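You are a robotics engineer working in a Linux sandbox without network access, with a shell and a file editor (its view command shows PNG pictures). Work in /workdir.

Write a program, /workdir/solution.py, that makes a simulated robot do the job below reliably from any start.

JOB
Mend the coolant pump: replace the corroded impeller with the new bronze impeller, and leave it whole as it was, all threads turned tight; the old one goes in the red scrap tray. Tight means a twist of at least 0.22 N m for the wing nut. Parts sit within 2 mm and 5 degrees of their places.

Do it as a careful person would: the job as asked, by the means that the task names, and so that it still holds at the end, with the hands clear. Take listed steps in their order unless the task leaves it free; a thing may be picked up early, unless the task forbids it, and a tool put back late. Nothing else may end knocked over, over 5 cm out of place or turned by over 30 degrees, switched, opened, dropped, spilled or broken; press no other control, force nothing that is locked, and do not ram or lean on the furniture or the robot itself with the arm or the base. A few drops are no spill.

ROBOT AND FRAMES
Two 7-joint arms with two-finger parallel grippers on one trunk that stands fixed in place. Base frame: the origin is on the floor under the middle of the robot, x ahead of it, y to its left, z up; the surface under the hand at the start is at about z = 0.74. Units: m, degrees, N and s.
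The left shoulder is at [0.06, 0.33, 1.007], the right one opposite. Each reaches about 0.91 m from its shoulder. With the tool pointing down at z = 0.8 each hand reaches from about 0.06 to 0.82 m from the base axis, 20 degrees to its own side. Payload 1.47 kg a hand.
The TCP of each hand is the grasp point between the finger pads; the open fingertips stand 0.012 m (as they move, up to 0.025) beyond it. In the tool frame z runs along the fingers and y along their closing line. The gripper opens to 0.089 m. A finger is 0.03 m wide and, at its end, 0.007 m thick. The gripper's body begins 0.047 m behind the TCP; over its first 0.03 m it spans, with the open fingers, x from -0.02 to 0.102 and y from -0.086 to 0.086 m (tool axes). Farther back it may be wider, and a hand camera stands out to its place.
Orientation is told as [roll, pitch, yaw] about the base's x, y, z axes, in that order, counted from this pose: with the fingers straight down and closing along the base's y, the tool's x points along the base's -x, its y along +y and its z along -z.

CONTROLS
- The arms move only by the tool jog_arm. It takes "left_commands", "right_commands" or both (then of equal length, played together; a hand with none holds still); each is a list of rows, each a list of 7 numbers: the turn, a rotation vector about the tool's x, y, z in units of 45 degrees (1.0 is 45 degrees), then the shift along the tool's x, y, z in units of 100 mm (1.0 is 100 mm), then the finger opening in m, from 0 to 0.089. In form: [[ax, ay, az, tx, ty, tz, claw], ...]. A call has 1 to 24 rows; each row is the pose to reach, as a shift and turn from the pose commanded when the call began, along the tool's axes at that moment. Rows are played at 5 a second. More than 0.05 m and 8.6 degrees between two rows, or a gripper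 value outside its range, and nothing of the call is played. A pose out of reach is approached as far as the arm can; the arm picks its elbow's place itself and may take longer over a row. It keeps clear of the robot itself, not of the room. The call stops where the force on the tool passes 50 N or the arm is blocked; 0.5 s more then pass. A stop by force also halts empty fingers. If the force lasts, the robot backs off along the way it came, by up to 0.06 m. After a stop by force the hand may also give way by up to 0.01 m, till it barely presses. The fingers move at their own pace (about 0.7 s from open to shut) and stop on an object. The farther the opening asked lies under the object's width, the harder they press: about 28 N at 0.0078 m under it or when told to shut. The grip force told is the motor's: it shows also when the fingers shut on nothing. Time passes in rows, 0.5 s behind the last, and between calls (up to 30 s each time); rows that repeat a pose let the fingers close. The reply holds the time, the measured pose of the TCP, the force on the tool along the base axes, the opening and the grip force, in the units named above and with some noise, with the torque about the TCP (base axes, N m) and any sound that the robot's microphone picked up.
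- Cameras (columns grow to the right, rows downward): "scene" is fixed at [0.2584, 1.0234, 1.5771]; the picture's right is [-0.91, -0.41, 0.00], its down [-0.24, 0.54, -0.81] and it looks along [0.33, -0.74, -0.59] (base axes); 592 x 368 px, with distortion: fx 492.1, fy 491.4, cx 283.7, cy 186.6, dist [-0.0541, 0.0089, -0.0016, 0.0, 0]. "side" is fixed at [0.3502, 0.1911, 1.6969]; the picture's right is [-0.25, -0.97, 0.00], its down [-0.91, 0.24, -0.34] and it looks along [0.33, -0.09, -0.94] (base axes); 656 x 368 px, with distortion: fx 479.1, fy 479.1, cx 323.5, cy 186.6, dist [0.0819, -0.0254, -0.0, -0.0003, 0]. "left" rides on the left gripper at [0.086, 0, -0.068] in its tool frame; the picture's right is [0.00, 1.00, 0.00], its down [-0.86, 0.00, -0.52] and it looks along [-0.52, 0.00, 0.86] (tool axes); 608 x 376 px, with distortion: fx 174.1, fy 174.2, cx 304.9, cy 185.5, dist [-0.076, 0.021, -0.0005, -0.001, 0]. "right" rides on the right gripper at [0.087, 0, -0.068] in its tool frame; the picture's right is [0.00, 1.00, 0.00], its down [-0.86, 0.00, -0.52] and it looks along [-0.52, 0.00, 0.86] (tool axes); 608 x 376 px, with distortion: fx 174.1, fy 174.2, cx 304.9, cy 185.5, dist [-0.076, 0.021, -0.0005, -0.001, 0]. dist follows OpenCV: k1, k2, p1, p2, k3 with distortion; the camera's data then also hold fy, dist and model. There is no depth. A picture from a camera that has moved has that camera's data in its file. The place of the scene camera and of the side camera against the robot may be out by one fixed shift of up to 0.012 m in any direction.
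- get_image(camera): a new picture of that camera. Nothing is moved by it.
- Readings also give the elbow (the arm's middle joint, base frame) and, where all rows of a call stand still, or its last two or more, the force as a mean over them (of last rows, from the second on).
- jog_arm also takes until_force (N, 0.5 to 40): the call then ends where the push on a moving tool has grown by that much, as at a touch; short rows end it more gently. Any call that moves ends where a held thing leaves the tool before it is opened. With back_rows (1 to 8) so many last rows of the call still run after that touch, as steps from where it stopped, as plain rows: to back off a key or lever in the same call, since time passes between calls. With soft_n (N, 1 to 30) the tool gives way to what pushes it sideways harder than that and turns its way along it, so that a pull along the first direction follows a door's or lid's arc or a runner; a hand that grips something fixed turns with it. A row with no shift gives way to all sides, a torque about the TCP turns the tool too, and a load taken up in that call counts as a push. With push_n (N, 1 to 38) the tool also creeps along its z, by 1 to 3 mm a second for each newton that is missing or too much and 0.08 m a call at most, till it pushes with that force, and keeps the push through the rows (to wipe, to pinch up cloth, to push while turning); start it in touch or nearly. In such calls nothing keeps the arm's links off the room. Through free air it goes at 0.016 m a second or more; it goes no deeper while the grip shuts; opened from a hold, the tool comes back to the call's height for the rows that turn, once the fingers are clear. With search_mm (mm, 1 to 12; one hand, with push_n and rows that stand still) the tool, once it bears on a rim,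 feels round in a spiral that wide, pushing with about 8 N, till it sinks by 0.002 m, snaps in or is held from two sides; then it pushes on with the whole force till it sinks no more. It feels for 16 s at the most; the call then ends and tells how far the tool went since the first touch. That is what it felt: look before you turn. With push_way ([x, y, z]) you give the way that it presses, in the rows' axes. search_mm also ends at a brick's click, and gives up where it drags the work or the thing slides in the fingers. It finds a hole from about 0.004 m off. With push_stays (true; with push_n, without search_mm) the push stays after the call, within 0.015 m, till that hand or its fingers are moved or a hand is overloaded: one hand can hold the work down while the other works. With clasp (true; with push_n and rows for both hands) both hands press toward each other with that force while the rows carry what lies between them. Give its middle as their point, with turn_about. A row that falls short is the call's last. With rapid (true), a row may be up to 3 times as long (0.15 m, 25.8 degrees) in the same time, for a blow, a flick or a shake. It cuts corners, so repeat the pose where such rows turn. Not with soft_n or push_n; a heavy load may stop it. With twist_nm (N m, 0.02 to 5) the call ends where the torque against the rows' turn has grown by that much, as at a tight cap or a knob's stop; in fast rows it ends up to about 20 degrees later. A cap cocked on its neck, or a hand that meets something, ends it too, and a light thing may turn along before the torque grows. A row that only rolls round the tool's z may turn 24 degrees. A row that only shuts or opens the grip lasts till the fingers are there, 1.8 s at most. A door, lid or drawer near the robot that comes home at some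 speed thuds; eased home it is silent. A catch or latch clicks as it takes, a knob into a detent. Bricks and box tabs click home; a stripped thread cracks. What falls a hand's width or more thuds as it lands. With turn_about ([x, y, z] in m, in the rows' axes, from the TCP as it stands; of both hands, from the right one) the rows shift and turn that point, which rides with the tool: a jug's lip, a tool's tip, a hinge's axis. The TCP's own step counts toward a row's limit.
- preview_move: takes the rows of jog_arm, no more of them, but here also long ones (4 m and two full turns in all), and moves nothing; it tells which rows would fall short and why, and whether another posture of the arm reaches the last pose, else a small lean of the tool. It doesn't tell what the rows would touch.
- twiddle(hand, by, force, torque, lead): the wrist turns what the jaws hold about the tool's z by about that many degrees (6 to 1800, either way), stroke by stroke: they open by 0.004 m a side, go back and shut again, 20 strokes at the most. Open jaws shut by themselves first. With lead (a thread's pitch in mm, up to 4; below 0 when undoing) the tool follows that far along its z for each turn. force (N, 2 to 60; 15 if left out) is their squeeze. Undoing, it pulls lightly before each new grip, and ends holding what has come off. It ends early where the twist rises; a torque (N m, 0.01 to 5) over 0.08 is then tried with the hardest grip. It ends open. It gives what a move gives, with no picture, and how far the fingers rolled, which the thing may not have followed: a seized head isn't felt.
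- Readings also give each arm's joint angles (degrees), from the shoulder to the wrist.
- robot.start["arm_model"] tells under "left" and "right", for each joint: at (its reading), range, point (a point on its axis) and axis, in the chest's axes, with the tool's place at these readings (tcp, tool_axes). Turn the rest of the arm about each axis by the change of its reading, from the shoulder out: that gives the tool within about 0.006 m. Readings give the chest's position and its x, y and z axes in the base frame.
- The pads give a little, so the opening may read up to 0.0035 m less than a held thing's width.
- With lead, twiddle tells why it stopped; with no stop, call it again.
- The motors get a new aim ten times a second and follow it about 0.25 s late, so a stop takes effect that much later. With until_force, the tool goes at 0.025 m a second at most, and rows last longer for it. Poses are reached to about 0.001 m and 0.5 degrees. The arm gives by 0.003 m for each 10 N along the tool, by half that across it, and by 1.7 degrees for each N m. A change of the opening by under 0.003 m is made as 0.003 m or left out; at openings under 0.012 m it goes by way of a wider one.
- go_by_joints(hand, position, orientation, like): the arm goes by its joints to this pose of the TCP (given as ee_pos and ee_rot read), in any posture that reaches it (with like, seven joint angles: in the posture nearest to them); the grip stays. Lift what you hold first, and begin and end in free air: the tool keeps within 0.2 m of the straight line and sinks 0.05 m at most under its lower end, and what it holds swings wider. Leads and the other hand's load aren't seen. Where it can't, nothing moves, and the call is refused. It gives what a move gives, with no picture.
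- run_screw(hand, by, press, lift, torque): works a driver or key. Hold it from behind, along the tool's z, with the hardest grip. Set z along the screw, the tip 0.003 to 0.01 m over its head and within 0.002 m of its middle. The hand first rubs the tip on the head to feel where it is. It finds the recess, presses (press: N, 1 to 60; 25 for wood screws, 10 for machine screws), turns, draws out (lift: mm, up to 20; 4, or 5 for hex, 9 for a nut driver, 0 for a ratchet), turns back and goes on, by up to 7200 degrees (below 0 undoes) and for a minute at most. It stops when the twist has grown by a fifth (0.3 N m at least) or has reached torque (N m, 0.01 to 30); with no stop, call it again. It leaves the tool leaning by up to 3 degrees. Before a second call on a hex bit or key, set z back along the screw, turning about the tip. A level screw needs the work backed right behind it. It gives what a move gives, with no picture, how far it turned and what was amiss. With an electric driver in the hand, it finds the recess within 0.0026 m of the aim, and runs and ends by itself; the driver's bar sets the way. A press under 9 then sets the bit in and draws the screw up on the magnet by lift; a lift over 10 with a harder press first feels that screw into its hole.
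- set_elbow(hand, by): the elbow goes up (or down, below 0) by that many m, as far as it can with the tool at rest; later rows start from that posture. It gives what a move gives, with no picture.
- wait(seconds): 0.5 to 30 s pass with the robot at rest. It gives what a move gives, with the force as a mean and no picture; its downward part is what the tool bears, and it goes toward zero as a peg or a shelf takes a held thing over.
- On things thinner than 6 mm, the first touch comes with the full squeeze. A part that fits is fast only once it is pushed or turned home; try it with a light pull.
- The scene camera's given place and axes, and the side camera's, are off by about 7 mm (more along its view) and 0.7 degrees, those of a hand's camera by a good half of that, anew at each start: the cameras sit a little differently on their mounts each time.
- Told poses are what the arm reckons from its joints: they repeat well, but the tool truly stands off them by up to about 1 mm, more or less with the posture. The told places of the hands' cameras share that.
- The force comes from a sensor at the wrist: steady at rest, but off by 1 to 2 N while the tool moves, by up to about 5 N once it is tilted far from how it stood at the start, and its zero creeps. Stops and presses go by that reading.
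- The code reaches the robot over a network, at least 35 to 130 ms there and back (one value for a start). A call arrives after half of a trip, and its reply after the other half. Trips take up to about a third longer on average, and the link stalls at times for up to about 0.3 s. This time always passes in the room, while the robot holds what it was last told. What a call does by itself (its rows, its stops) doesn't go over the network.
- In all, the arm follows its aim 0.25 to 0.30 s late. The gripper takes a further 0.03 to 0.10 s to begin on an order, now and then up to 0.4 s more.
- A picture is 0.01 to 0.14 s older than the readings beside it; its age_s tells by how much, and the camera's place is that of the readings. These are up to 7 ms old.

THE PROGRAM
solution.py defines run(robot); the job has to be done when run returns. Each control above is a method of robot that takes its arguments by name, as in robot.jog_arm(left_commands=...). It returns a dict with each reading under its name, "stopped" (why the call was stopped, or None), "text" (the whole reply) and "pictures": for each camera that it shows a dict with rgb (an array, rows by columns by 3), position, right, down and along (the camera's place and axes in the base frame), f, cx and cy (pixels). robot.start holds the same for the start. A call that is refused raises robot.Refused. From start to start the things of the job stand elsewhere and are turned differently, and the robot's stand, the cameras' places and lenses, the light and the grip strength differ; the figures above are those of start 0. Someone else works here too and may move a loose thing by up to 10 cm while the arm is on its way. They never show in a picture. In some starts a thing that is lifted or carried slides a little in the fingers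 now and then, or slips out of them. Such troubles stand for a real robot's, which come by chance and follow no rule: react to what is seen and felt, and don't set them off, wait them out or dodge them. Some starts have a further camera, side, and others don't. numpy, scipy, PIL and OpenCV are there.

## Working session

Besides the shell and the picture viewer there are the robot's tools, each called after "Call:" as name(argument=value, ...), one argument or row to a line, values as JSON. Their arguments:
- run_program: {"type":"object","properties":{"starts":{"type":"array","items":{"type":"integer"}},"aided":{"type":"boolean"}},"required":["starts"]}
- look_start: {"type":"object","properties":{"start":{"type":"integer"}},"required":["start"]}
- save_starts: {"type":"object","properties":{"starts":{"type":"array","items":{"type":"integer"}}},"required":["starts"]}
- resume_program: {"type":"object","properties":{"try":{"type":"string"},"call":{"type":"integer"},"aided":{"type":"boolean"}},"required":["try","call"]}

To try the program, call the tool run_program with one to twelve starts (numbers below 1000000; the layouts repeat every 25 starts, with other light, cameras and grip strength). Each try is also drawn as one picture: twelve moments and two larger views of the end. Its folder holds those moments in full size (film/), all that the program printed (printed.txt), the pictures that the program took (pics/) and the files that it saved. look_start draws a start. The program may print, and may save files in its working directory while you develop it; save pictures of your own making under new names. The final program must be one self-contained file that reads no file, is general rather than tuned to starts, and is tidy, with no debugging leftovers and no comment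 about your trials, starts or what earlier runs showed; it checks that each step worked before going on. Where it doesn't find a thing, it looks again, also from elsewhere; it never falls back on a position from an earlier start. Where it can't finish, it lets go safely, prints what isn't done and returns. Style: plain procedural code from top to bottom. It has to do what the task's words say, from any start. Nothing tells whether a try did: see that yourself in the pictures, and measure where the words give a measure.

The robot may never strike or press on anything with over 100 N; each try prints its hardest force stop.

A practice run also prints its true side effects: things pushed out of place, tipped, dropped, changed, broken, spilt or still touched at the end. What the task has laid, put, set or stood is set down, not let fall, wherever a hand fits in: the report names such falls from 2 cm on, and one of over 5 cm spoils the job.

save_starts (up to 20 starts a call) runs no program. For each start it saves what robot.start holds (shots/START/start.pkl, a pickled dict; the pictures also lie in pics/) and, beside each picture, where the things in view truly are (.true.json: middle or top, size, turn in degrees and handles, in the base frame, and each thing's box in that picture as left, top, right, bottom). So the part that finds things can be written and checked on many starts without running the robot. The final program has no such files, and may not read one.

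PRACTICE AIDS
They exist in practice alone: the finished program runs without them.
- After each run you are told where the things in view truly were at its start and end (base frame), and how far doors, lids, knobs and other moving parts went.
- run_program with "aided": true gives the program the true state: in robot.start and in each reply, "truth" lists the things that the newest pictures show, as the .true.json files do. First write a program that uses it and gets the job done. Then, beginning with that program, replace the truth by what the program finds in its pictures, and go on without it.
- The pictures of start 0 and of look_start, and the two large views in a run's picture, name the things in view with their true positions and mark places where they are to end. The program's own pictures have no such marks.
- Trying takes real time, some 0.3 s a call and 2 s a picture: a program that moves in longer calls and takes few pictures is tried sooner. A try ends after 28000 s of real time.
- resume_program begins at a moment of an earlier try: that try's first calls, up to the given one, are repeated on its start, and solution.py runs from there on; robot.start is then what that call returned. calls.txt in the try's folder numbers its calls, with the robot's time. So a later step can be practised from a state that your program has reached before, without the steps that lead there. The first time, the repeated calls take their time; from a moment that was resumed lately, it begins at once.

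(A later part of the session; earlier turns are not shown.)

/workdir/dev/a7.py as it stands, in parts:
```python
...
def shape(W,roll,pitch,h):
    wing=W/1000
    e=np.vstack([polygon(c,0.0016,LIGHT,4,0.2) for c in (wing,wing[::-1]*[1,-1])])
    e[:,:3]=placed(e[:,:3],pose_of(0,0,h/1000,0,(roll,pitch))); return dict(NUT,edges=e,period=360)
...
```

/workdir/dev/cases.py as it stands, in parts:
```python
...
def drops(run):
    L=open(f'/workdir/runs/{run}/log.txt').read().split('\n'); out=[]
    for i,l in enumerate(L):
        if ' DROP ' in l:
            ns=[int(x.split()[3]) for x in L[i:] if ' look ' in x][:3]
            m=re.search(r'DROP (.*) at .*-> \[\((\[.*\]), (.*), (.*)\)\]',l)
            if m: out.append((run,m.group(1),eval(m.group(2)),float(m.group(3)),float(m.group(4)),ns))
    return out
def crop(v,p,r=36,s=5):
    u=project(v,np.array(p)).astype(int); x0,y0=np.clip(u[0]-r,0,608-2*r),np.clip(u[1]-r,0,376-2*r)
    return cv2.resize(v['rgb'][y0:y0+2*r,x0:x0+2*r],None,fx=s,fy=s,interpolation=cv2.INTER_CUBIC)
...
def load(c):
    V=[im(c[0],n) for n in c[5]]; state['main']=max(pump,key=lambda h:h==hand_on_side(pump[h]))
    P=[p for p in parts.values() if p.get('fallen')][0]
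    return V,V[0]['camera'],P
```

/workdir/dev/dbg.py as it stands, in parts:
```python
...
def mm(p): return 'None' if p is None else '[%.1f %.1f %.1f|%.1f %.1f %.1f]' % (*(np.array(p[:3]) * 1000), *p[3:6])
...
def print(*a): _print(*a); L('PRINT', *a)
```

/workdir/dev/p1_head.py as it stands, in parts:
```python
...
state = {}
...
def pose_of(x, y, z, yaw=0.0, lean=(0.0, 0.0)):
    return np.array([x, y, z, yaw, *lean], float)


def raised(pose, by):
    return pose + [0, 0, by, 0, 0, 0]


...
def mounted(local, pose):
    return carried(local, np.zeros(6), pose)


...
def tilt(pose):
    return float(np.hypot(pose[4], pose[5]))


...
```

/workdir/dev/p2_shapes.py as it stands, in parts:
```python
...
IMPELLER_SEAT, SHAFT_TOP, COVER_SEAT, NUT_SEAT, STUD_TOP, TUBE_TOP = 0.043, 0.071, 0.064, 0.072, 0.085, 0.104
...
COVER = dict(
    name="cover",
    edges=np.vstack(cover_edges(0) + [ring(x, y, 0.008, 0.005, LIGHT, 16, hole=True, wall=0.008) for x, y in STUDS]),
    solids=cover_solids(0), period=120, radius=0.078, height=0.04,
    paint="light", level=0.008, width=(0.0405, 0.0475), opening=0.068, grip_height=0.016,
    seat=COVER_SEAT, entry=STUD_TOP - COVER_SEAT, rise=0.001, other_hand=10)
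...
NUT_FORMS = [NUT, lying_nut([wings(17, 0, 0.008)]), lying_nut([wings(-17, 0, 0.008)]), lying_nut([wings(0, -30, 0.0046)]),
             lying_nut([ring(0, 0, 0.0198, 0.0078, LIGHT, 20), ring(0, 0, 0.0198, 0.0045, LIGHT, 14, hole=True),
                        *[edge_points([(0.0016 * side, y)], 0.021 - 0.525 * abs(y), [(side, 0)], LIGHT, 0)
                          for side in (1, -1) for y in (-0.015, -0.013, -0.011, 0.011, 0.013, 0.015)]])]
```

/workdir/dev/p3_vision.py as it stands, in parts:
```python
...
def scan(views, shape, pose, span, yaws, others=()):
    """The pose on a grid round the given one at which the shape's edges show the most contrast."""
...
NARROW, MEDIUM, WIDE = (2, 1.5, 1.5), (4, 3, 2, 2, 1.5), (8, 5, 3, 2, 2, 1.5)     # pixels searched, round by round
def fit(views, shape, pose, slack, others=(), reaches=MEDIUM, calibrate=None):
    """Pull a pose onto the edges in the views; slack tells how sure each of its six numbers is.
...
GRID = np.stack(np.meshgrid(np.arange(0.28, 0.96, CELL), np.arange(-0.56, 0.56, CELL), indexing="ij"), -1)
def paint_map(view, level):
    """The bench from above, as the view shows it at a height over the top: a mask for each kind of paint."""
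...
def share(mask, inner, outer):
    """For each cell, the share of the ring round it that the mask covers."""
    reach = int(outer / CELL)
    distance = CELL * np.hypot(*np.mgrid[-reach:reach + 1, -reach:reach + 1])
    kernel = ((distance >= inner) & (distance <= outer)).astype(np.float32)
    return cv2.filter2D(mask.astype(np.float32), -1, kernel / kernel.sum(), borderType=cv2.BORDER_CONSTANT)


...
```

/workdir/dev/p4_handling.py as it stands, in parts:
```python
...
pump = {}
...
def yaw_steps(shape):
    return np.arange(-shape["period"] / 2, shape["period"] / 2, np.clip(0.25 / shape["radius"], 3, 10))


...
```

```bash
cd /workdir/dev; cat p5_job.py; cat dbg.py; cat inj.py; cat e19.py; cat cases.py; cat off.py; cat ed.py; cat /tmp/v.py
```

```text
# ------------------------------------------------------------------------------------------------- nuts
# The fingers stand a little apart on both sides of the hub and push the wings round like a fork.

FORK, STROKE_RANGE = 0.021, (45.0, 305.0)
WING_LAG, PINCH_LAG = 30.0, 21.0        # how far the forked and the shut fingers turn before they meet the wings
OVERRUN = 12.0                          # how far a brisk stroke carries a nut on after the twist has stopped it
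TIGHT = 0.4                             # the twist that a nut has to bear, well over the 0.22 N m asked for


def holds_hub(hand):
    return 0.0125 < reading(hand, "opening") < 0.0195


def stud_pose(hand, nut, height):
    return mounted(pose_of(*nut["axis"], height, np.degrees(np.arctan2(nut["axis"][1], nut["axis"][0]))), pump[hand])


def fork_pose(hand, nut, yaw):
    pose = within_reach(hand, stud_pose(hand, nut, NUT_SEAT + 0.02) * [1, 1, 1, 0, 0, 0])
    pose[2:4] = pose[2] - 0.007 + 0.02 * np.sin(np.radians(tilt(pose))), yaw
    pose[:3] -= 0.008 * rotation(pose)[:, 2]
    return pose


def stroke_start(hand, nut, way):
    """The yaw along the wings from which the wrist can turn farthest that way, and the yaw where it must stop."""
    first, last = sorted(bearing(hand, nut["pose"]) + SIDE[hand] * np.array(STROKE_RANGE), reverse=way < 0)
    start = nearest_angle(nut["pose"][3], first + 90 * way, 180)
    return start, last


def straddle(hand, nut, way):
    pose = fork_pose(hand, nut, stroke_start(hand, nut, way)[0])
    travel(hand, within_reach(hand, raised(pose, 0.032)), NUT["opening"])
    settle(hand)
    if not move(hand, pose, step=0.006, until_force=6) and aim[hand][2] > pose[2] + 0.003:
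        raise Mishap("the fingers met something beside a wing nut")


def spin(hand, nut, angle, twist):
    """Turn a straddled nut (anticlockwise above 0), stroke by stroke, and let go. Tells whether the twist stopped it."""
    way, goal, free = int(np.sign(angle)), nut["pose"][3] + angle, True
    while free and way * (goal - nut["pose"][3]) > 3:
        start, limit = stroke_start(hand, nut, way)
        by = way * min(way * (goal - nut["pose"][3]), way * (limit - start) - WING_LAG, 180)
        begin, end = fork_pose(hand, nut, start), fork_pose(hand, nut, start + by + way * WING_LAG)
        steps = [(aim[hand], NUT["opening"])] + line(aim[hand], begin, NUT["opening"], 0.04, 23.0)
        steps += [(begin, FORK)] + line(begin, end, FORK, 0.04, 23.0)
        free = follow(hand, steps, rapid=True, twist_nm=twist)
        turned = way * (aim[hand][3] - start) - WING_LAG + (0 if free else OVERRUN)
        nut["pose"][3] += way * np.clip(turned, 0, 180) * (grip[hand] == FORK)
    move(hand, aim[hand] - [0, 0, 0, way * 15, 0, 0])
    set_fingers(hand, NUT["opening"])
    return not free


def remove_nut(number):
    nut = parts[number]
    if not nut["loose"]:
        hand = use(state["main"])
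        if nut["doubtful"] and not seen_on_seat(look_closely(hand, nut), hand, nut):
            nut["fallen"] = hand
            raise Mishap("a wing nut is not on its stud")
        left = (seat_of(hand, nut)[2] - nut["pose"][2]) / THREAD if nut["doubtful"] else 1
        half_turns = np.clip(round(left * HALF_TURNS), 1, HALF_TURNS) + 1
        nut["doubtful"] = True
        straddle(hand, nut, 1)
        lined_up = (bearing(hand, nut["pose"]) + SIDE[hand] * 40 - nut["pose"][3]) % 180
        if spin(hand, nut, 180 * (half_turns - (lined_up > 120)) + lined_up, 1.2):
            raise Mishap("a wing nut turns too hard")
        nut["pose"][2] = seat_of(hand, nut)[2]
    park(number)


def park(name):
    part = parts[name]
    hand, spot = pick_up(part, free_spot(part, state["main"]), 10)
    travel(hand, tool_for(part, raised(spot, HOVER)), part=part)
    check_grip(hand, part)
    set_down(hand, part, spot)


def refit_nut(number):
    """Spin a nut down to just above the cover, which would tip if one nut bore on it alone."""
    nut = parts[number]
    if not nut["loose"]:
        remove_nut(number)
    hand, seat = pick_up(nut, stud_pose(state["main"], nut, NUT["seat"]), 10)
    if not holds_hub(hand):
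        raise Mishap("a wing nut sits askew in the fingers")
    seat[:3] = seat_of(hand, nut)[:3]
    push_home(hand, nut, seat)
    nut["pose"], nut["loose"] = pose_of(*seat[:3], nut["pose"][3]), False
    hand, top = use(state["main"]), nut["pose"][3]
    straddle(hand, nut, -1)
    spin(hand, nut, 55 - 180 * HALF_TURNS, 0.3)
    if top - nut["pose"][3] < 180 * (HALF_TURNS - 2):
        raise Mishap("a wing nut binds on its thread")
    nut["pose"][2], nut["doubtful"] = pump[hand][2] + NUT_SEAT, False


def make_snug(number):
    nut = parts[number]
    if nut["doubtful"]:
        refit_nut(number)
    hand = use(state["main"])
    straddle(hand, nut, -1)
    nut["snug"] = spin(hand, nut, -180 * 4, 0.1)
    if not nut["snug"]:
        nut["doubtful"] = True
        raise Mishap("a wing nut does not take its thread")


def tighten(number):
    """Shut the fingers on a nut, so that its twist can be felt, and turn on in small steps until it is tight."""
    hand, nut = use(state["main"]), parts[number]
    if not nut["snug"]:
        make_snug(number)
    straddle(hand, nut, -1)
    start, limit = stroke_start(hand, nut, -1)
    zero = reading(hand, "ft_torque")[2]
    set_fingers(hand, 0.0)
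    gripped, twist = holds_hub(hand), 0.0
    while gripped and twist < TIGHT and aim[hand][3] > max(limit - 10, start - 110):
        move(hand, fork_pose(hand, nut, min(aim[hand][3] - 4, start - 12)), hold=1)
        twist = reading(hand, "ft_torque")[2] - zero
    nut["pose"][3] += (aim[hand][3] + PINCH_LAG - start) * gripped
    set_fingers(hand, NUT["opening"])
    if not gripped:
        seen_on_seat(look_closely(hand, nut), hand, nut)
        raise Mishap("the grip missed a wing nut")
    if twist < TIGHT:
        nut["snug"] = False
        raise Mishap("a wing nut is not tight yet")


# -------------------------------------------------------------------------------------------------- job


def first_sight(views, shape):
    """A rough place for a thing, from the views or else from lookouts over the bench."""
    for view in views:
        for place in blobs(view, shape)[:1]:
            yield place
    for place in ((0.5, 0.1), (0.5, -0.1), (0.5, 0.3), (0.5, -0.3)):
        hand = use(hand_on_side(place))
        move(hand, stance(hand, place, state["table"] + 0.28, 30), turn=22, hold=1)
        yield from blobs(look(hand), shape)[:2]


def find_pump(views):
    for place in first_sight(views, CLOSED_PUMP):
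        hand = use(hand_on_side(place))
        move(hand, stance(hand, place - [0.03, 0], state["table"] + 0.2, 30), 0.06, turn=22, hold=1)
        view = look(hand)
        for spot in blobs(view, CLOSED_PUMP, np.linalg.norm(GRID - place, axis=-1) < 0.1):
            pose = scan([view], CLOSED_PUMP, pose_of(*spot, state["table"]), 0.036, np.arange(-180, 180, 3))
            pose, agreement = fit([view], CLOSED_PUMP, pose, [0.01, 0.01, 0.008, 3, 0.3, 0.3], reaches=WIDE)
            if agreement > 0.55:
                return pose
    raise Trouble("the pump is nowhere to be seen")


def survey_pump(hand, pose):
    """Measure the pump and the mount of the hand's camera from four sides, and the height by touch."""
    use(hand)
    move(hand, stance(hand, pose, max(aim[hand][2], pose[2] + 0.16), 300), 0.06, turn=22)
    views = []
    for roll in (300, 210, 120, 30):
        move(hand, stance(hand, pose, pose[2] + TUBE_TOP + 0.022, roll), turn=22, hold=2)
        views.append(look(hand))
    mount[hand] = np.zeros(6)
    pose, _ = fit(views, CLOSED_PUMP, pose, [0.01, 0.01, 0.008, 3, 0.15, 0.15], reaches=(8, *WIDE), calibrate=hand)
    start = stance(hand, pose, pose[2] + TUBE_TOP + 0.012, 30)
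    move(hand, start, 0.03)
    if not lower(hand, 0.026):
        raise Trouble("the pump is not where the camera shows it")
    pose[2] = aim[hand][2] - TUBE_TOP - 0.012 * np.sin(np.radians(tilt(start)))
    move(hand, raised(start, 0.01))
    pose, agreement = fit(views, CLOSED_PUMP, pose, [0.003, 0.003, 0.0002, 1, 0.1, 0.1], reaches=WIDE, calibrate=hand)
    if agreement < 0.55:
        raise Trouble("the pump does not look as expected")
    pump[hand], state["table"] = pose * [1, 1, 1, 1, 0, 0], pose[2]
    return views


def survey():
    views = [view_from(camera, state["reply"]["pictures"][camera])
             for camera in ("left", "right", "side", "scene") if camera in state["reply"]["pictures"]]
    pose = find_pump(views)
    main = state["main"] = hand_on_side(pose)
    survey_pump("left" if main == "right" else "right", pose)
    close_views = survey_pump(main, pose)
    state["bare"] = np.any([paint_map(view, 0)["bench"] for view in views + close_views], 0) & (GRID[..., 0] > 0.33)
    state["bare"] = share(state["bare"], 0, 0.009) > 0.7
    for number, stud in enumerate(STUDS):
        nut = parts[number] = dict(shape=NUT, axis=stud, pose=mounted(pose_of(*stud, NUT_SEAT), pump[main]), loose=False)
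        nut["doubtful"] = not seen_on_seat(close_views, main, nut)
    parts["cover"] = dict(shape=COVER, axis=(0, 0), pose=raised(pump[main], COVER_SEAT), loose=False)
    parts["old"] = dict(shape=OLD_IMPELLER, axis=(0, 0), pose=raised(pump[main], IMPELLER_SEAT), loose=False)
    for name, shape in (("tray", TRAY), ("new", NEW_IMPELLER)):
        away = np.linalg.norm(GRID - pose[:2], axis=-1) > 0.1
        places = [place for view in views + close_views for place in blobs(view, shape, away)[:1]]
        place = min(places, key=lambda a: sum(apart(a, b) for b in places)) if places else pose[:2] - [0.15, 0]
        part = parts[name] = dict(shape=shape, axis=(0, 0), pose=pose_of(*place, state["table"]), loose=True)
        if any(recognise([view], part, 0.06) for view in close_views + views[:2]):
            part["pose"][2] = state["table"]


def scrap_old_impeller():
    old, tray = parts["old"], parts["tray"]
    if tray.pop("lost", False):
        locate(use(hand_on_side(tray["pose"])), tray)
    hand, target = pick_up(old, raised(tray["pose"], TRAY_FLOOR), 10)
    for _ in range(5):
        target[:3] = *tray["pose"][:2], state["table"] + TRAY_FLOOR
        travel(hand, within_reach(hand, tool_for(old, raised(target, TRAY_RIM + 0.012))), part=old)
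        view = check_grip(hand, old)
        if not recognise([view], tray, 0.16, [(OLD_IMPELLER, mounted(old["in_hand"], view["hand"]))]):
            tray["lost"] = True
            raise Mishap("the tray is out of sight")
        if apart(tray["pose"], target) < 0.012:
            break
    else:
        raise Mishap("the tray does not stay in one place")
    target[:2] = tray["pose"][:2]
    set_down(hand, old, target)
    locate(hand, tray)
    if apart(tray["pose"], old["pose"]) > 0.015:
        locate(hand, old)
    if apart(tray["pose"], old["pose"]) > 0.04:
        raise Mishap("the corroded impeller is not in the tray")


def fit_into_pump(name, period):
    part = parts[name]
    hand, planned = pick_up(part, seat_of(state["main"], part), period)
    seat = seat_of(hand, part)
    seat[3] = nearest_angle(seat[3], planned[3], period)
    push_home(hand, part, seat)
    settle(hand)
    pose, agreement = fit([look(hand)], part["shape"], seat, [0.002, 0.002, 0.002, 3, 3, 3])
    if agreement < 0.45 or np.linalg.norm(pose[:3] - seat[:3]) > 0.002 or tilt(pose) > 2:
        part["fallen"] = hand
        raise Mishap(f"the {part['shape']['name']} does not sit right")
    part["pose"], part["loose"] = seat, False


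def run(robot):
    state.update(robot=robot, reply=robot.start, table=0.74, held=None, stopped=set(SIDE))
    for hand in SIDE:
        aim[hand], grip[hand] = measured(hand), 0.089
    nuts = range(len(STUDS))
    to_do = [("find the pump", survey),
             *[("take the wing nuts off", remove_nut, number) for number in nuts],
             ("lift the cover off", park, "cover"),
             ("put the corroded impeller in the scrap tray", scrap_old_impeller),
             ("fit the bronze impeller", fit_into_pump, "new", 60),
             ("put the cover back", fit_into_pump, "cover", 360),
             *[("screw the wing nuts on", refit_nut, number) for number in nuts],
             *[("tighten the wing nuts", make_snug, number) for number in nuts],
             *[("tighten the wing nuts", tighten, number) for number in [*nuts, *nuts]]]
    try:
        while to_do:
            persist(*to_do[0][1:])
            to_do.pop(0)
        print("The pump is mended.")
    except Trouble as trouble:
        print(f"Stopped because {trouble}. Not done:", "; ".join(dict.fromkeys(step[0] for step in to_do)))
    for _ in range(3):
        try:
            recover()
            for hand in SIDE:
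                rest(hand)
            break
        except (Mishap, robot.Refused) as mishap:
            print(mishap)

import pickle, traceback, time as _time
np.set_printoptions(precision=4, suppress=True, linewidth=200)
def mm(p): return 'None' if p is None else '[%.1f %.1f %.1f|%.1f %.1f %.1f]' % (*(np.array(p[:3]) * 1000), *p[3:6])
_log = open('log.txt', 'w')
def L(*a):
    _log.write('%6.1f #%d ' % (state['reply']['t'], _calls[0]) + ' '.join(str(x) for x in a) + '\n'); _log.flush()
_calls = [0]; _n = [0]
class _Robot:
    def __init__(s, r): s.r = r
    def __getattr__(s, k):
        f = getattr(s.r, k)
        if k in ('start', 'Refused'): return f
        def g(**kw):
            r = f(**kw); _calls[0] += 1
            if r.get('truth'): state['truth'] = r['truth']
            ex = [l[:130] for l in r.get('text', '').split('\n') if l and not l.startswith(('t:', 'stops so far', 'left_', 'right_', 'chest', 'left joints allow', 'right joints allow')) and 'changed by as much' not in l]
            if ex and k != 'get_image': L('   !!', k, ex)
            return r
        return g
def show(hand, tag=''):
    r = state['reply']; q = measured(hand)
    L(tag, hand[0], mm(q), 'F', r[hand+'_force'], 'T', r[hand+'_ft_torque'], 'o', r[hand+'_opening'], r[hand+'_gripper_force'])
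_look = look
def look(camera):
    v = _look(camera)
    pickle.dump(({k: x for k, x in v.items() if k != 'image'}, dict(mount), state.get('truth'), {k: dict(p, shape=p['shape']['name']) for k, p in parts.items()}, dict(pump), state['table']), open('im_%03d.pkl' % _n[0], 'wb'))
    L('   look', _n[0], camera); _n[0] += 1
    return v
def tr(name, near=None):
    T = [t for t in state.get('truth', []) if t['name'] == name]
    if near is not None: T = sorted(T, key=lambda t: apart(t['centre'], near))[:1]
    return [(t['centre'], t['yaw'], t['tilt']) for t in T]
def _trp(part):
    n = part['shape']['name']; return tr({'cover': 'pump cover', 'scrap tray': 'red scrap tray'}.get(n, n), part.get('pose') if not state.get('held') or state['held'][1] is not part else aim[state['held'][0]]) or ''
def _wrap(name, after, before=None):
    if name not in globals(): return
    f = globals()[name]
    def g(*a, **k):
        b = before(*a, **k) if before else None
        r = f(*a, **k); after(r, b, *a, **k); return r
    globals()[name] = g
_wrap('fit', lambda r, b, views, shape, pose, *a, **k: L('     fit', shape.get('name', 'pump'), mm(r[0]), 'd', np.round((r[0] - pose)[:3] * 1000, 1), 'q %.2f' % r[1], mount[k['calibrate']] if k.get('calibrate') else ''))
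_wrap('plan_grip', lambda r, b, part, *a: L('  plan', part['shape']['name'], mm(part['pose']), r and (r[0], mm(r[1]), mm(r[2])), 'cpu %.1f' % (_time.process_time() - b)), lambda *a: _time.process_time())
_wrap('lower', lambda r, b, hand, *a, **k: show(hand, '  lower %s sank %.1f' % (r, (b - aim[hand][2]) * 1000)), lambda hand, *a, **k: aim[hand][2])
_wrap('set_fingers', lambda r, b, hand, o: show(hand, '  fingers %.3f' % o))
_wrap('check_grip', lambda r, b, hand, part, *a: L('  grip', mm(b), '->', mm(part['in_hand']), _trp(part)), lambda hand, part, *a: part['in_hand'].copy())
_wrap('release', lambda r, b, hand, part: L('  released', part['shape']['name'], mm(part['pose']), _trp(part)))
_wrap('spin', lambda r, b, hand, nut, angle, *a, **k: (L('  spin', round(angle), a, '->', r, 'turned %.0f' % (nut['pose'][3] - b), 'wing %.0f' % ((nut['pose'][3] + 90) % 180 - 90), _trp(nut)), show(hand, '     ')), lambda hand, nut, *a, **k: nut['pose'][3])
_wrap('recover', lambda r, b: None, lambda: L('RECOVER', [reading(h, 'opening') for h in SIDE], [(t['name'], t['centre'], t['tilt']) for t in state.get('truth', []) if 'centre' in t and t['name'] != 'leaflet']))
def _save(tag):
    pickle.dump(dict(parts={k: dict(p, shape=p['shape']['name']) for k, p in parts.items()}, pump=dict(pump), mount=dict(mount), aim=dict(aim), grip=dict(grip), calls=_calls[0],
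        state={k: v for k, v in state.items() if k not in ('robot', 'reply', 'held', 'truth')}), open('st_%d.pkl' % _calls[0], 'wb'))
_wrap('persist', lambda *a: None, lambda step, *a: (L('STEP', step.__name__), _save(step.__name__)))
def restore(robot, path):
    d = pickle.load(open(path, 'rb')) if isinstance(path, str) else pickle.loads(path)
    shapes = {s['name']: s for s in (NUT, COVER, OLD_IMPELLER, NEW_IMPELLER, TRAY)}
    parts.update({k: dict(p, shape=shapes[p['shape']]) for k, p in d['parts'].items()}); pump.update(d['pump']); mount.update(d['mount']); aim.update(d['aim']); grip.update(d['grip'])
    state.update(d['state'], robot=_Robot(robot), reply=robot.start, held=None); _calls[0] = d['calls']
if 'run' in globals():
    _run = run
    def run(robot):
        state['truth'] = robot.start.get('truth') or []
        _run(_Robot(robot))
_wrap('find_fallen', lambda r, b, hand, part: L('  FOUND', part['shape']['name'], mm(part['pose']), part['loose'], _trp(part)))
_wrap('locate', lambda r, b, hand, part: L('  located', part['shape']['name'], r, mm(part['pose']), _trp(part)))

_print = print
def print(*a): _print(*a); L('PRINT', *a)
_rng = np.random.default_rng(int(_time.time() * 1000) % 100000)
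_armed = [None]
_follow = follow
def follow(hand, way, **o):
    if state['held'] and state['held'][0] == hand and _armed[0] is not None and grip[hand] == 0 and way[-1][1] == 0:
        d = np.cumsum([np.linalg.norm(b[0][:3] - a[0][:3]) for a, b in zip([(aim[hand], 0)] + way, way)])
        if d[-1] > _armed[0]:
            k = int(np.argmax(d > _armed[0])); _armed[0] = None; part = state['held'][1]
            w = way[:k] + [(p, reading(hand, 'opening') + 0.008) for p, _ in (way + way[-1:] * 2)[k:k + 2]]
            o.pop('until_force', None)
            _follow(hand, w, **o); _follow(hand, [(aim[hand], 0.0)] * 3)
            L('DROP', part['shape']['name'], 'at', mm(mounted(part['in_hand'], way[k][0])), '->', _trp(part), 'pump', mm(pump[hand]))
            return False
        _armed[0] -= d[-1]
    return _follow(hand, way, **o)
def arm_drop():
    _armed[0] = _rng.choice([_rng.uniform(0.012, 0.03), _rng.uniform(0.03, 0.25)])
# full job with drops injected at random picks
_pick = pick_up
_left = [4]
def pick_up(part, target, period):
    _armed[0] = None
    if _left[0] and _rng.random() < (0.15 if is_nut(part) else 0.55) and not is_lying(part):
        _left[0] -= 1; arm_drop()
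    return _pick(part, target, period)
from off import *
import re
def drops(run):
    L=open(f'/workdir/runs/{run}/log.txt').read().split('\n'); out=[]
    for i,l in enumerate(L):
        if ' DROP ' in l:
            ns=[int(x.split()[3]) for x in L[i:] if ' look ' in x][:3]
            m=re.search(r'DROP (.*) at .*-> \[\((\[.*\]), (.*), (.*)\)\]',l)
            if m: out.append((run,m.group(1),eval(m.group(2)),float(m.group(3)),float(m.group(4)),ns))
    return out
def crop(v,p,r=36,s=5):
    u=project(v,np.array(p)).astype(int); x0,y0=np.clip(u[0]-r,0,608-2*r),np.clip(u[1]-r,0,376-2*r)
    return cv2.resize(v['rgb'][y0:y0+2*r,x0:x0+2*r],None,fx=s,fy=s,interpolation=cv2.INTER_CUBIC)
import off
_fit=off.fit; VERB=[False]
def f2(views,shape,*a,**k):
    r=_fit(views,shape,*a,**k)
    if VERB[0]: print('   ',[i for i,f in enumerate(NUT_FORMS) if f is shape],mm(r[0]),'%.2f'%r[1])
    return r
off.fit=f2
def load(c):
    V=[im(c[0],n) for n in c[5]]; state['main']=max(pump,key=lambda h:h==hand_on_side(pump[h]))
    P=[p for p in parts.values() if p.get('fallen')][0]
    return V,V[0]['camera'],P
import pickle,glob,json,sys,time
sys.path.insert(0,'/workdir')
exec(''.join(open('/workdir/dev/'+f).read() for f in sorted(glob.glob1('/workdir/dev','p[1-5]_*.py'))))
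from mont import mont
np.set_printoptions(precision=4, suppress=True, linewidth=200)
state['table']=0.74
def shot(s):
    r=pickle.load(open(f'/workdir/shots/{s}/start.pkl','rb')); state['reply']=r
    T={}
    for f in glob.glob(f'/workdir/shots/{s}/pics/*.true.json'):
        for t in json.load(open(f))['things']: T[t['name']]=t
    return {c:view_from(c,p) for c,p in r['pictures'].items()},T
def old(run,tag,hand):
    r,pic=pickle.load(open(glob.glob(f'/workdir/runs/{run}*/im_{tag}.pkl')[0] if '_' not in run else f'/workdir/runs/{run}/im_{tag}.pkl','rb')); state['reply']=r
    return view_from(hand,pic)
def draw(v,shape,pose,others=(),scale=4,pad=14,size=None):
    e,P,uv,n=outline(v,shape,pose,others); al=project(v,placed(shape['edges'][:,:3],pose))
    x0,y0=np.maximum(al.min(0).astype(int)-pad,0); x1,y1=al.max(0).astype(int)+pad
    crop=v['rgb'][y0:y1,x0:x1]
    if size: scale=size/max(crop.shape[:2])
    im=cv2.resize(crop,None,fx=scale,fy=scale,interpolation=cv2.INTER_CUBIC)
    for p in uv: cv2.circle(im,(int(round((p[0]-x0+0.5)*scale-0.5)),int(round((p[1]-y0+0.5)*scale-0.5))),1,(255,0,255),-1)
    return im
def im(run,n):
    v,m,T=pickle.load(open(glob.glob(f'/workdir/runs/{run}*/im_{n:03d}.pkl')[0],'rb'))
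    v['image']=v['rgb'].astype(np.float32); mount.update(m); v['truth']=T
    return v
def im(run,n):
    d=pickle.load(open(glob.glob(f'/workdir/runs/{run}*/im_{n:03d}.pkl')[0] if '_' not in run else f'/workdir/runs/{run}/im_{n:03d}.pkl','rb'))
    v=d[0]; v['image']=v['rgb'].astype(np.float32); mount.update(d[1]); v['truth']=d[2]
    if len(d)>3:
        shapes = {s['name']: s for s in (NUT, COVER, OLD_IMPELLER, NEW_IMPELLER, TRAY)}
        parts.clear(); parts.update({k: dict(p, shape=shapes[p['shape']]) for k, p in d[3].items()}); pump.update(d[4]); state['table']=d[5]
    return v
def mm(p): return 'None' if p is None else '[%.1f %.1f %.1f|%.1f %.1f %.1f]' % (*(np.array(p[:3]) * 1000), *p[3:6])
def sub(f, a, b, n=1):
    s = open(f).read(); assert s.count(a) >= 1, (f, a); open(f, 'w').write(s.replace(a, b) if n == 0 else s.replace(a, b, n))
def cut(f, start, end, new):
    s = open(f).read(); i = s.index(start); j = s.index(end, i) if end else len(s); open(f, 'w').write(s[:i] + new + s[j:])
P1,P2,P3,P4,P5='p1_head.py p2_shapes.py p3_vision.py p4_handling.py p5_job.py'.split()
import sys; sys.path.insert(0,'/workdir/dev')
from cases import *
def middle(views, shape, near):
    levels = np.arange(0.004, 0.1, 0.004)
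    scores = []
    for level in levels:
        maps = [paint_map(view, level) for view in views]
        votes, seen = (sum(masks[name].astype(float) for masks in maps) for name in (shape["paint"], "seen"))
        agreed = (votes == seen) & (seen > 1)
        scores.append(share(2.0 * agreed - (votes > 0), 0, shape["radius"]) * (np.linalg.norm(GRID - near[:2], axis=-1) < 0.15))
    level, *cell = np.unravel_index(np.argmax(scores), np.shape(scores))
    core = np.linalg.norm(GRID - GRID[tuple(cell)], axis=-1) < shape["radius"]
    return pose_of(*GRID[tuple(cell)], state["table"] + levels[level])
LEANS=[(0,0)]+[(t*np.cos(a),t*np.sin(a)) for t,n in ((15,6),(30,10),(45,12)) for a in np.linspace(0,2*np.pi,n,endpoint=False)]
for s in (8,2,3,13,1):
    c=drops(f'028_start{s}')[-1]; V,h,P=load(c); sh=P['shape']; t0=time.time()
    m=middle(V,sh,P['pose']); print(c[1:5],mm(m),'%.1f'%(time.time()-t0))
    R=[]
    for lean in LEANS:
        g=mounted(pose_of(0,0,-sh['level']),m+[0,0,0,0,*lean])
        p=scan(V,sh,g,0.012,yaw_steps(sh))
        R.append((*fit(V,sh,p,[0.008,0.008,0.008,5,8,8],(),WIDE),lean))
    R.sort(key=lambda r:-r[1])
    for r in R[:5]: print('    ',mm(r[0]),'%.2f'%r[1],np.round(r[2]),'tilt %.0f'%tilt(r[0]))
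    print('%.1f'%(time.time()-t0))
```

```bash
cd /workdir/dev; mkdir -p bak5; cp p?_*.py bak5/; cat > /tmp/v2.py <<'E'
import sys; sys.path.insert(0,'/workdir/dev')
from cases import *
ims=[]
for s in (13,1,23):
    c=drops(f'028_start{s}')[-1]; V,h,P=load(c); print(c, mm(P['pose']), mm(pump[h]))
    ims+= [v['rgb'] for v in V]
rows=[np.hstack(ims[i:i+3]) for i in (0,3,6)]
cv2.imwrite('/workdir/v/a.png',np.vstack(rows)[...,::-1])
E
python3 /tmp/v2.py
```

```text
('028_start13', 'cover', [0.583, 0.096, 0.817], -91.0, 32.0, [15, 16, 17]) [554.7 133.2 740.2|9.0 -0.1 0.1] [610.3 30.9 740.2|0.1 -0.0 -0.0]
('028_start1', 'cover', [0.635, 0.198, 0.816], -85.0, 30.0, [12, 13, 14]) [584.6 250.1 739.5|15.1 -0.0 -0.1] [661.1 132.1 739.5|0.1 0.0 -0.0]
('028_start23', 'wing nut', [0.641, 0.093, 0.819], -36.0, 120.0, [9, 10, 11]) [628.3 74.1 739.8|2353.5 0.6 -0.9] [609.2 80.4 739.8|-0.1 0.0 -0.0]
```

View /workdir/v/a.png

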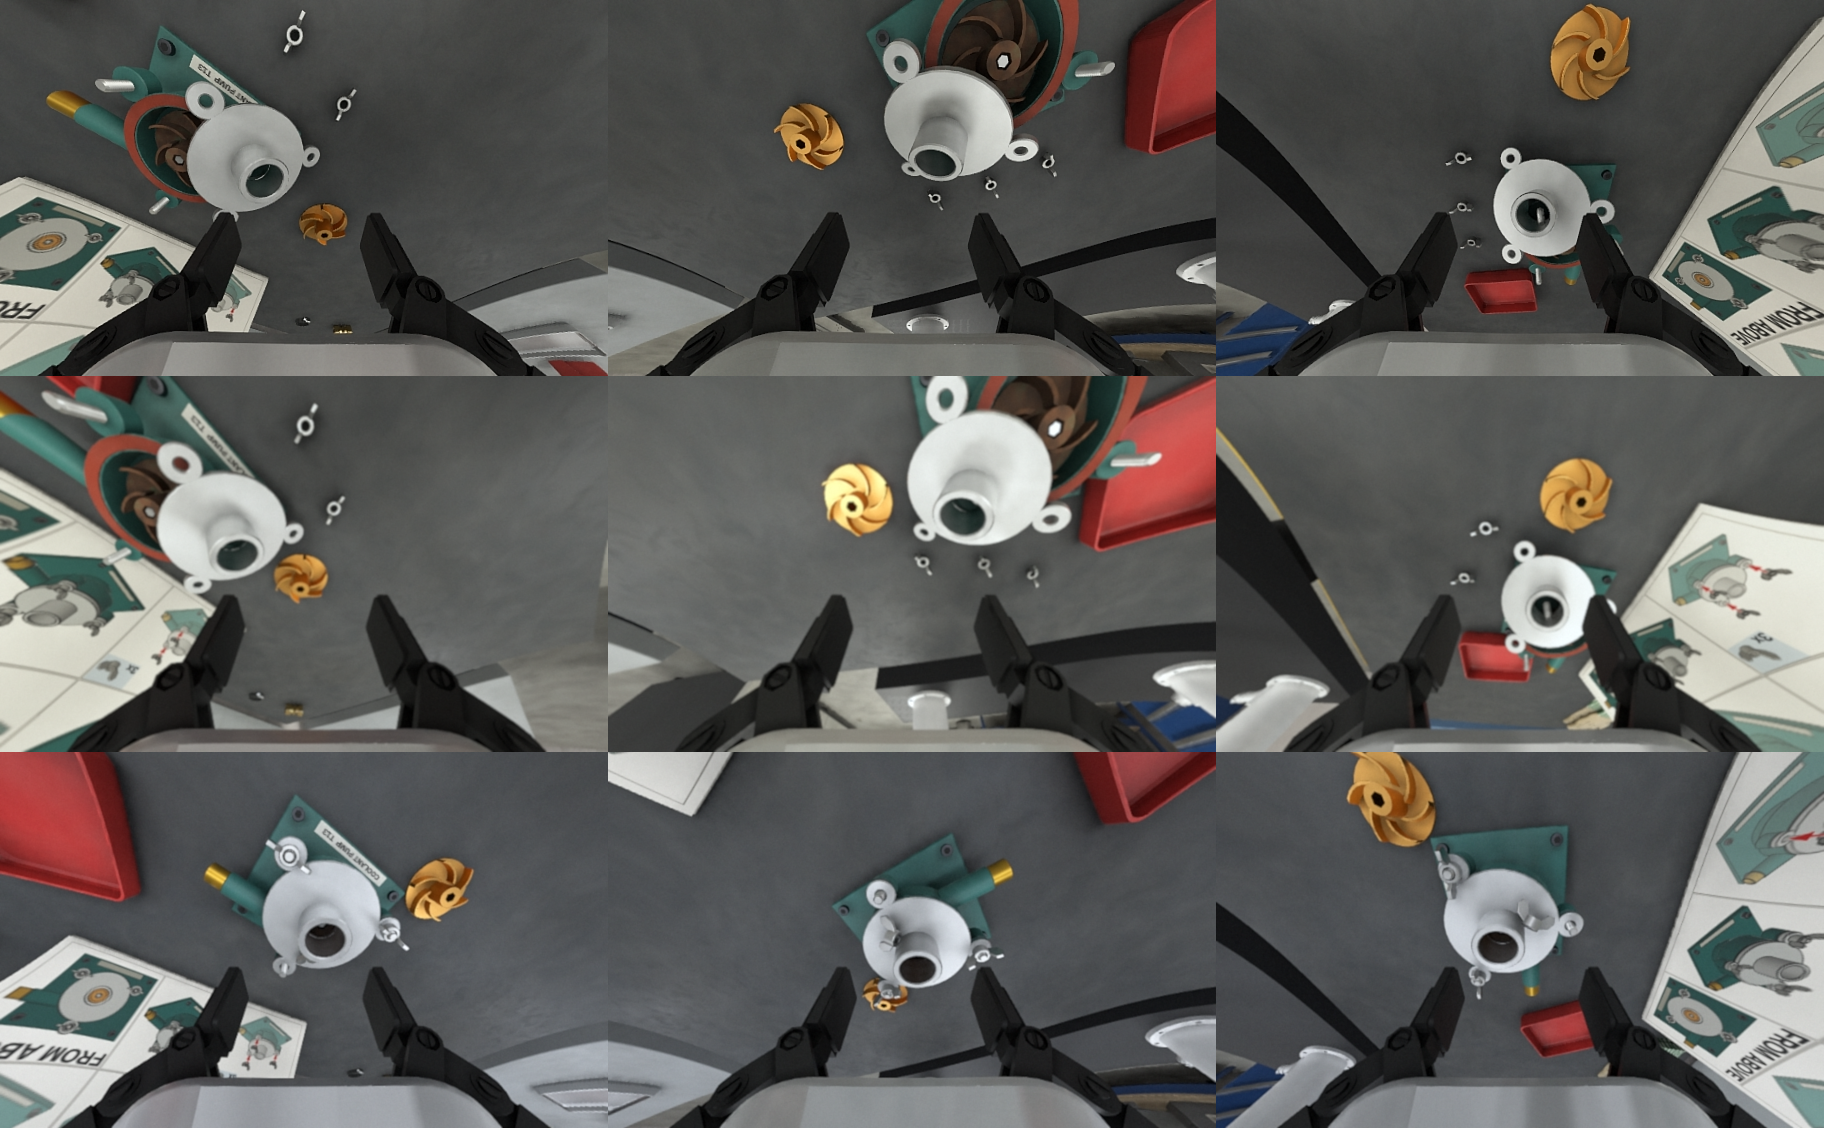

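```bash
cd /workdir/dev; cat > /tmp/v2.py <<'E'
import sys; sys.path.insert(0,'/workdir/dev')
from cases import *
rows=[]
for s in (13,1):
    c=drops(f'028_start{s}')[-1]; V,h,P=load(c); print(c, mm(P['pose']), mm(pump[h]))
    M=[paint_map(v,0.07) for v in V]
    r=[np.dstack([m['light']*255, m['seen']*100, m['bench']*200]).astype(np.uint8) for m in M]
    rows.append(np.hstack(r))
cv2.imwrite('/workdir/v/a.png',cv2.resize(np.vstack(rows)[...,::-1],None,fx=2,fy=2,interpolation=cv2.INTER_NEAREST))
E
python3 /tmp/v2.py
```

```text
('028_start13', 'cover', [0.583, 0.096, 0.817], -91.0, 32.0, [15, 16, 17]) [554.7 133.2 740.2|9.0 -0.1 0.1] [610.3 30.9 740.2|0.1 -0.0 -0.0]
('028_start1', 'cover', [0.635, 0.198, 0.816], -85.0, 30.0, [12, 13, 14]) [584.6 250.1 739.5|15.1 -0.0 -0.1] [661.1 132.1 739.5|0.1 0.0 -0.0]
```

View /workdir/v/a.png

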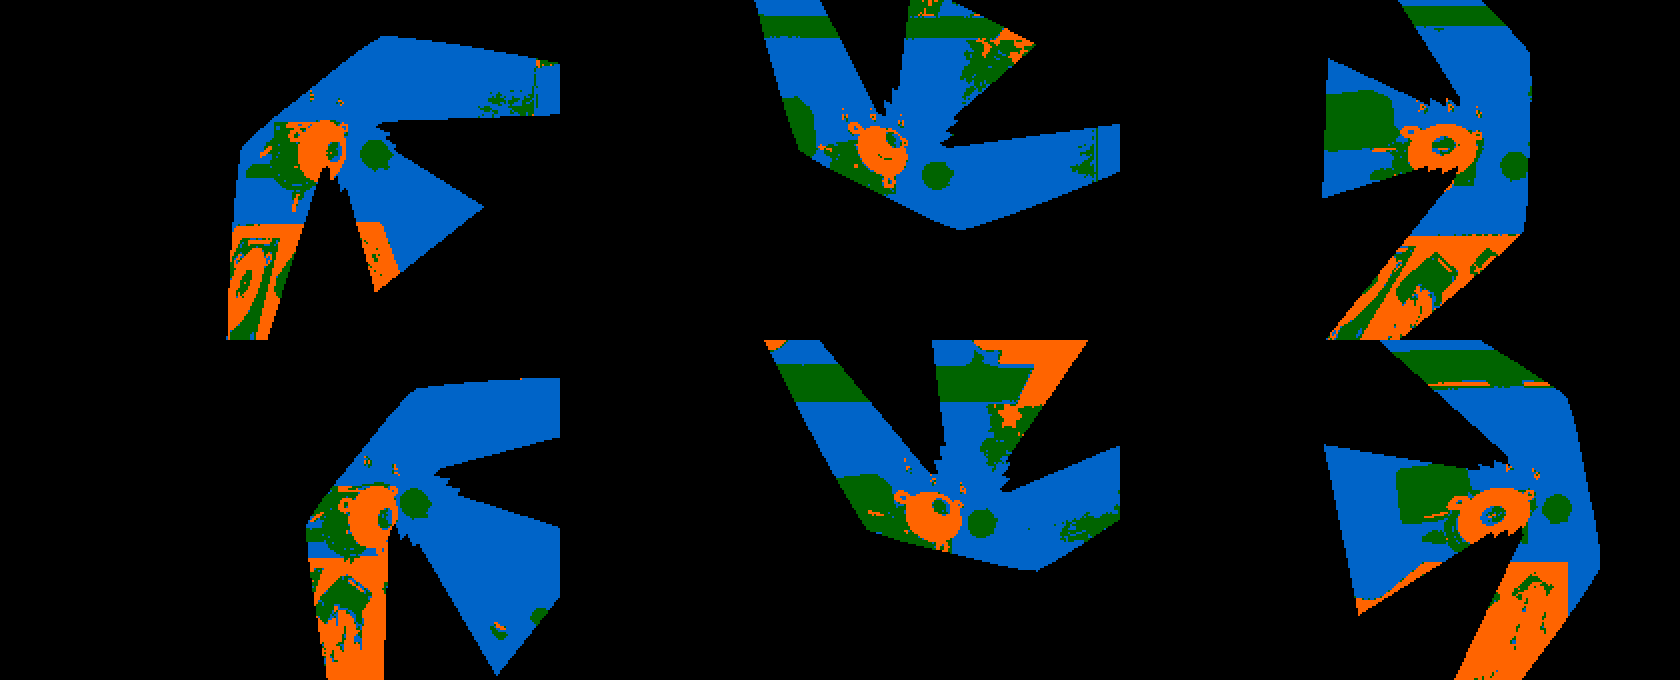

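```bash
cd /workdir/dev; cat > /tmp/v.py <<'E'
import sys; sys.path.insert(0,'/workdir/dev')
from cases import *
def patch_score(view, shape, level, radius):
    masks = paint_map(view, level)
    paint = masks[shape["paint"]]
    return share(paint, 0, 0.85 * radius) - share(paint, 1.2 * radius, 1.2 * radius + 0.025)
def middle(views, shape, near):
    levels = np.arange(0.004, 0.1, 0.006)
    r = 0.055 if shape is COVER else 0.04
    scores = [sum(patch_score(view, shape, level, r) for view in views) * (np.linalg.norm(GRID - near[:2], axis=-1) < 0.15) for level in levels]
    level, *cell = np.unravel_index(np.argmax(scores), np.shape(scores))
    return pose_of(*GRID[tuple(cell)], state["table"] + levels[level])
LEANS=[(0,0)]+[(t*np.cos(a),t*np.sin(a)) for t,n in ((15,6),(30,10),(45,12)) for a in np.linspace(0,2*np.pi,n,endpoint=False)]
for s in (8,2,3,13,1):
    c=drops(f'028_start{s}')[-1]; V,h,P=load(c); sh=P['shape']; t0=time.time()
    m=middle(V,sh,P['pose']); print(c[1:5],mm(m),'%.1f'%(time.time()-t0))
    R=[]
    for lean in LEANS:
        g=mounted(pose_of(0,0,-sh['level']),m+[0,0,0,0,*lean])
        p=scan(V,sh,g,0.012,yaw_steps(sh))
        R.append((*fit(V,sh,p,[0.008,0.008,0.008,5,8,8],(),WIDE),lean))
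    R.sort(key=lambda r:-r[1])
    for r in R[:5]: print('    ',mm(r[0]),'%.2f'%r[1],np.round(r[2]),'tilt %.0f'%tilt(r[0]))
    print('%.1f'%(time.time()-t0))
E
python3 /tmp/v.py
```

```text
('corroded impeller', [0.626, 0.0, 0.817], -90.0, 5.0) [628.0 0.0 810.1|0.0 0.0 0.0] 0.8
     [626.2 1.7 803.0|0.7 4.9 -0.5] 0.81 [  7. -13.] tilt 5
     [626.2 1.8 803.0|0.7 4.9 -0.5] 0.80 [ -9. -29.] tilt 5
     [626.2 1.8 803.0|0.7 4.9 -0.5] 0.80 [0 0] tilt 5
     [626.2 1.8 803.0|0.7 4.9 -0.4] 0.80 [-7. 13.] tilt 5
     [626.2 1.7 803.0|0.7 4.9 -0.5] 0.80 [ -8. -13.] tilt 5
5.1
('corroded impeller', [0.7, -0.112, 0.763], -132.0, 13.0) [696.0 -108.0 748.5|0.0 0.0 0.0] 0.7
     [695.6 -111.3 747.6|18.1 6.1 11.9] 0.87 [ 9. 29.] tilt 13
     [695.6 -111.3 747.6|18.0 6.1 11.9] 0.87 [-15.   0.] tilt 13
     [695.6 -111.3 747.6|18.1 6.1 11.9] 0.87 [23. 39.] tilt 13
     [695.6 -111.3 747.6|18.0 6.1 11.9] 0.87 [ 8. 13.] tilt 13
     [695.6 -111.3 747.6|18.0 6.1 11.9] 0.87 [-7. 13.] tilt 13
5.2
('corroded impeller', [0.601, -0.192, 0.758], -63.0, 151.0) [596.0 -196.0 755.8|0.0 0.0 0.0] 0.6
     [591.7 -190.0 749.0|-21.7 -1.3 -12.6] 0.23 [  7. -13.] tilt 13
     [596.9 -190.0 747.1|-0.4 -22.9 -39.9] 0.22 [-23. -39.] tilt 46
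     [594.0 -191.3 743.5|-24.9 -2.7 0.2] 0.22 [-7. 13.] tilt 3
     [598.4 -190.4 746.8|-27.5 6.8 0.2] 0.21 [15.  0.] tilt 7
     [607.9 -194.4 745.8|2.1 -9.8 -28.2] 0.21 [ -9. -29.] tilt 30
5.0
('cover', [0.583, 0.096, 0.817], -91.0, 32.0) [576.0 80.0 810.2|0.0 0.0 0.0] 0.8
     [578.2 86.5 797.6|2.6 -27.2 -15.8] 0.89 [ -8. -13.] tilt 31
     [578.2 86.5 797.6|2.6 -27.2 -15.8] 0.89 [-30.   0.] tilt 31
     [578.2 86.5 797.6|2.6 -27.2 -15.8] 0.89 [ -9. -29.] tilt 31
     [578.2 86.5 797.6|2.6 -27.2 -15.8] 0.89 [-39. -22.] tilt 31
     [578.2 86.5 797.6|2.6 -27.2 -15.8] 0.89 [-15.   0.] tilt 31
9.0
('cover', [0.635, 0.198, 0.816], -85.0, 30.0) [624.0 184.0 815.5|0.0 0.0 0.0] 0.7
     [629.2 189.0 796.9|7.9 -26.6 -14.4] 0.80 [-24. -18.] tilt 30
     [630.0 189.5 796.6|7.9 -28.5 -11.6] 0.46 [-30.   0.] tilt 31
     [629.3 189.9 798.5|7.4 -24.1 -11.5] 0.42 [-15.   0.] tilt 27
     [628.6 193.3 804.4|9.4 -20.9 -19.9] 0.38 [ -9. -29.] tilt 29
     [628.8 190.8 800.2|7.1 -21.1 -10.2] 0.37 [ -8. -13.] tilt 23
8.9
```

```bash
cd /workdir/dev; cat > /tmp/v3.py <<'E'
import sys; sys.path.insert(0,'/workdir/dev')
from cases import *
c=drops(f'028_start23')[-1]; V,h,P=load(c); print(c)
R=[]
for pol in (1,-1):
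  for i,f in enumerate(NUT_FORMS):
    sh=dict(f,edges=f['edges']*[1,1,1,1,1,1,pol,pol,pol,1])
    t0=time.time()
    p=scan(V,sh,pose_of(*P['pose'][:2],0.74+NUT_SEAT),0.04,yaw_steps(sh),[(COVER, raised(pump[h], COVER_SEAT))])
    q,a=fit(V,sh,p,[0.005,0.005,0.005,5,8,8],[(COVER, raised(pump[h], COVER_SEAT))],WIDE)
    print(pol,i,mm(q),'%.2f'%a,'%.1f'%(time.time()-t0)); R.append((a,sh,q))
ims=[crop(v,c[2],30,6) for v in V]
cv2.imwrite('/workdir/v/a.png',np.hstack(ims)[...,::-1])
E
python3 /tmp/v3.py
```

```text
('028_start23', 'wing nut', [0.641, 0.093, 0.819], -36.0, 120.0, [9, 10, 11])
1 0 [609.5 89.4 811.0|-60.4 -2.6 -0.1] 0.23 0.8
1 1 [661.9 90.7 812.8|-120.8 10.3 1.6] 0.28 1.3
1 2 [651.0 111.4 811.6|-153.0 7.4 -8.0] 0.22 1.3
1 3 [641.9 96.3 812.6|90.5 -28.3 13.9] 0.42 1.3
1 4 [635.2 100.5 811.4|-155.0 5.6 -6.8] 0.26 1.1
-1 0 [632.5 101.0 811.1|-68.7 -4.0 -3.7] 0.30 0.8
-1 1 [601.6 87.8 810.0|-119.6 -0.7 -0.6] 0.46 1.2
-1 2 [614.9 90.1 812.6|-89.5 0.9 0.3] 0.58 1.3
-1 3 [617.7 83.1 810.9|110.8 -4.0 -0.0] 0.57 1.2
-1 4 [650.4 79.1 813.2|-81.2 -9.8 15.1] 0.28 1.0
```

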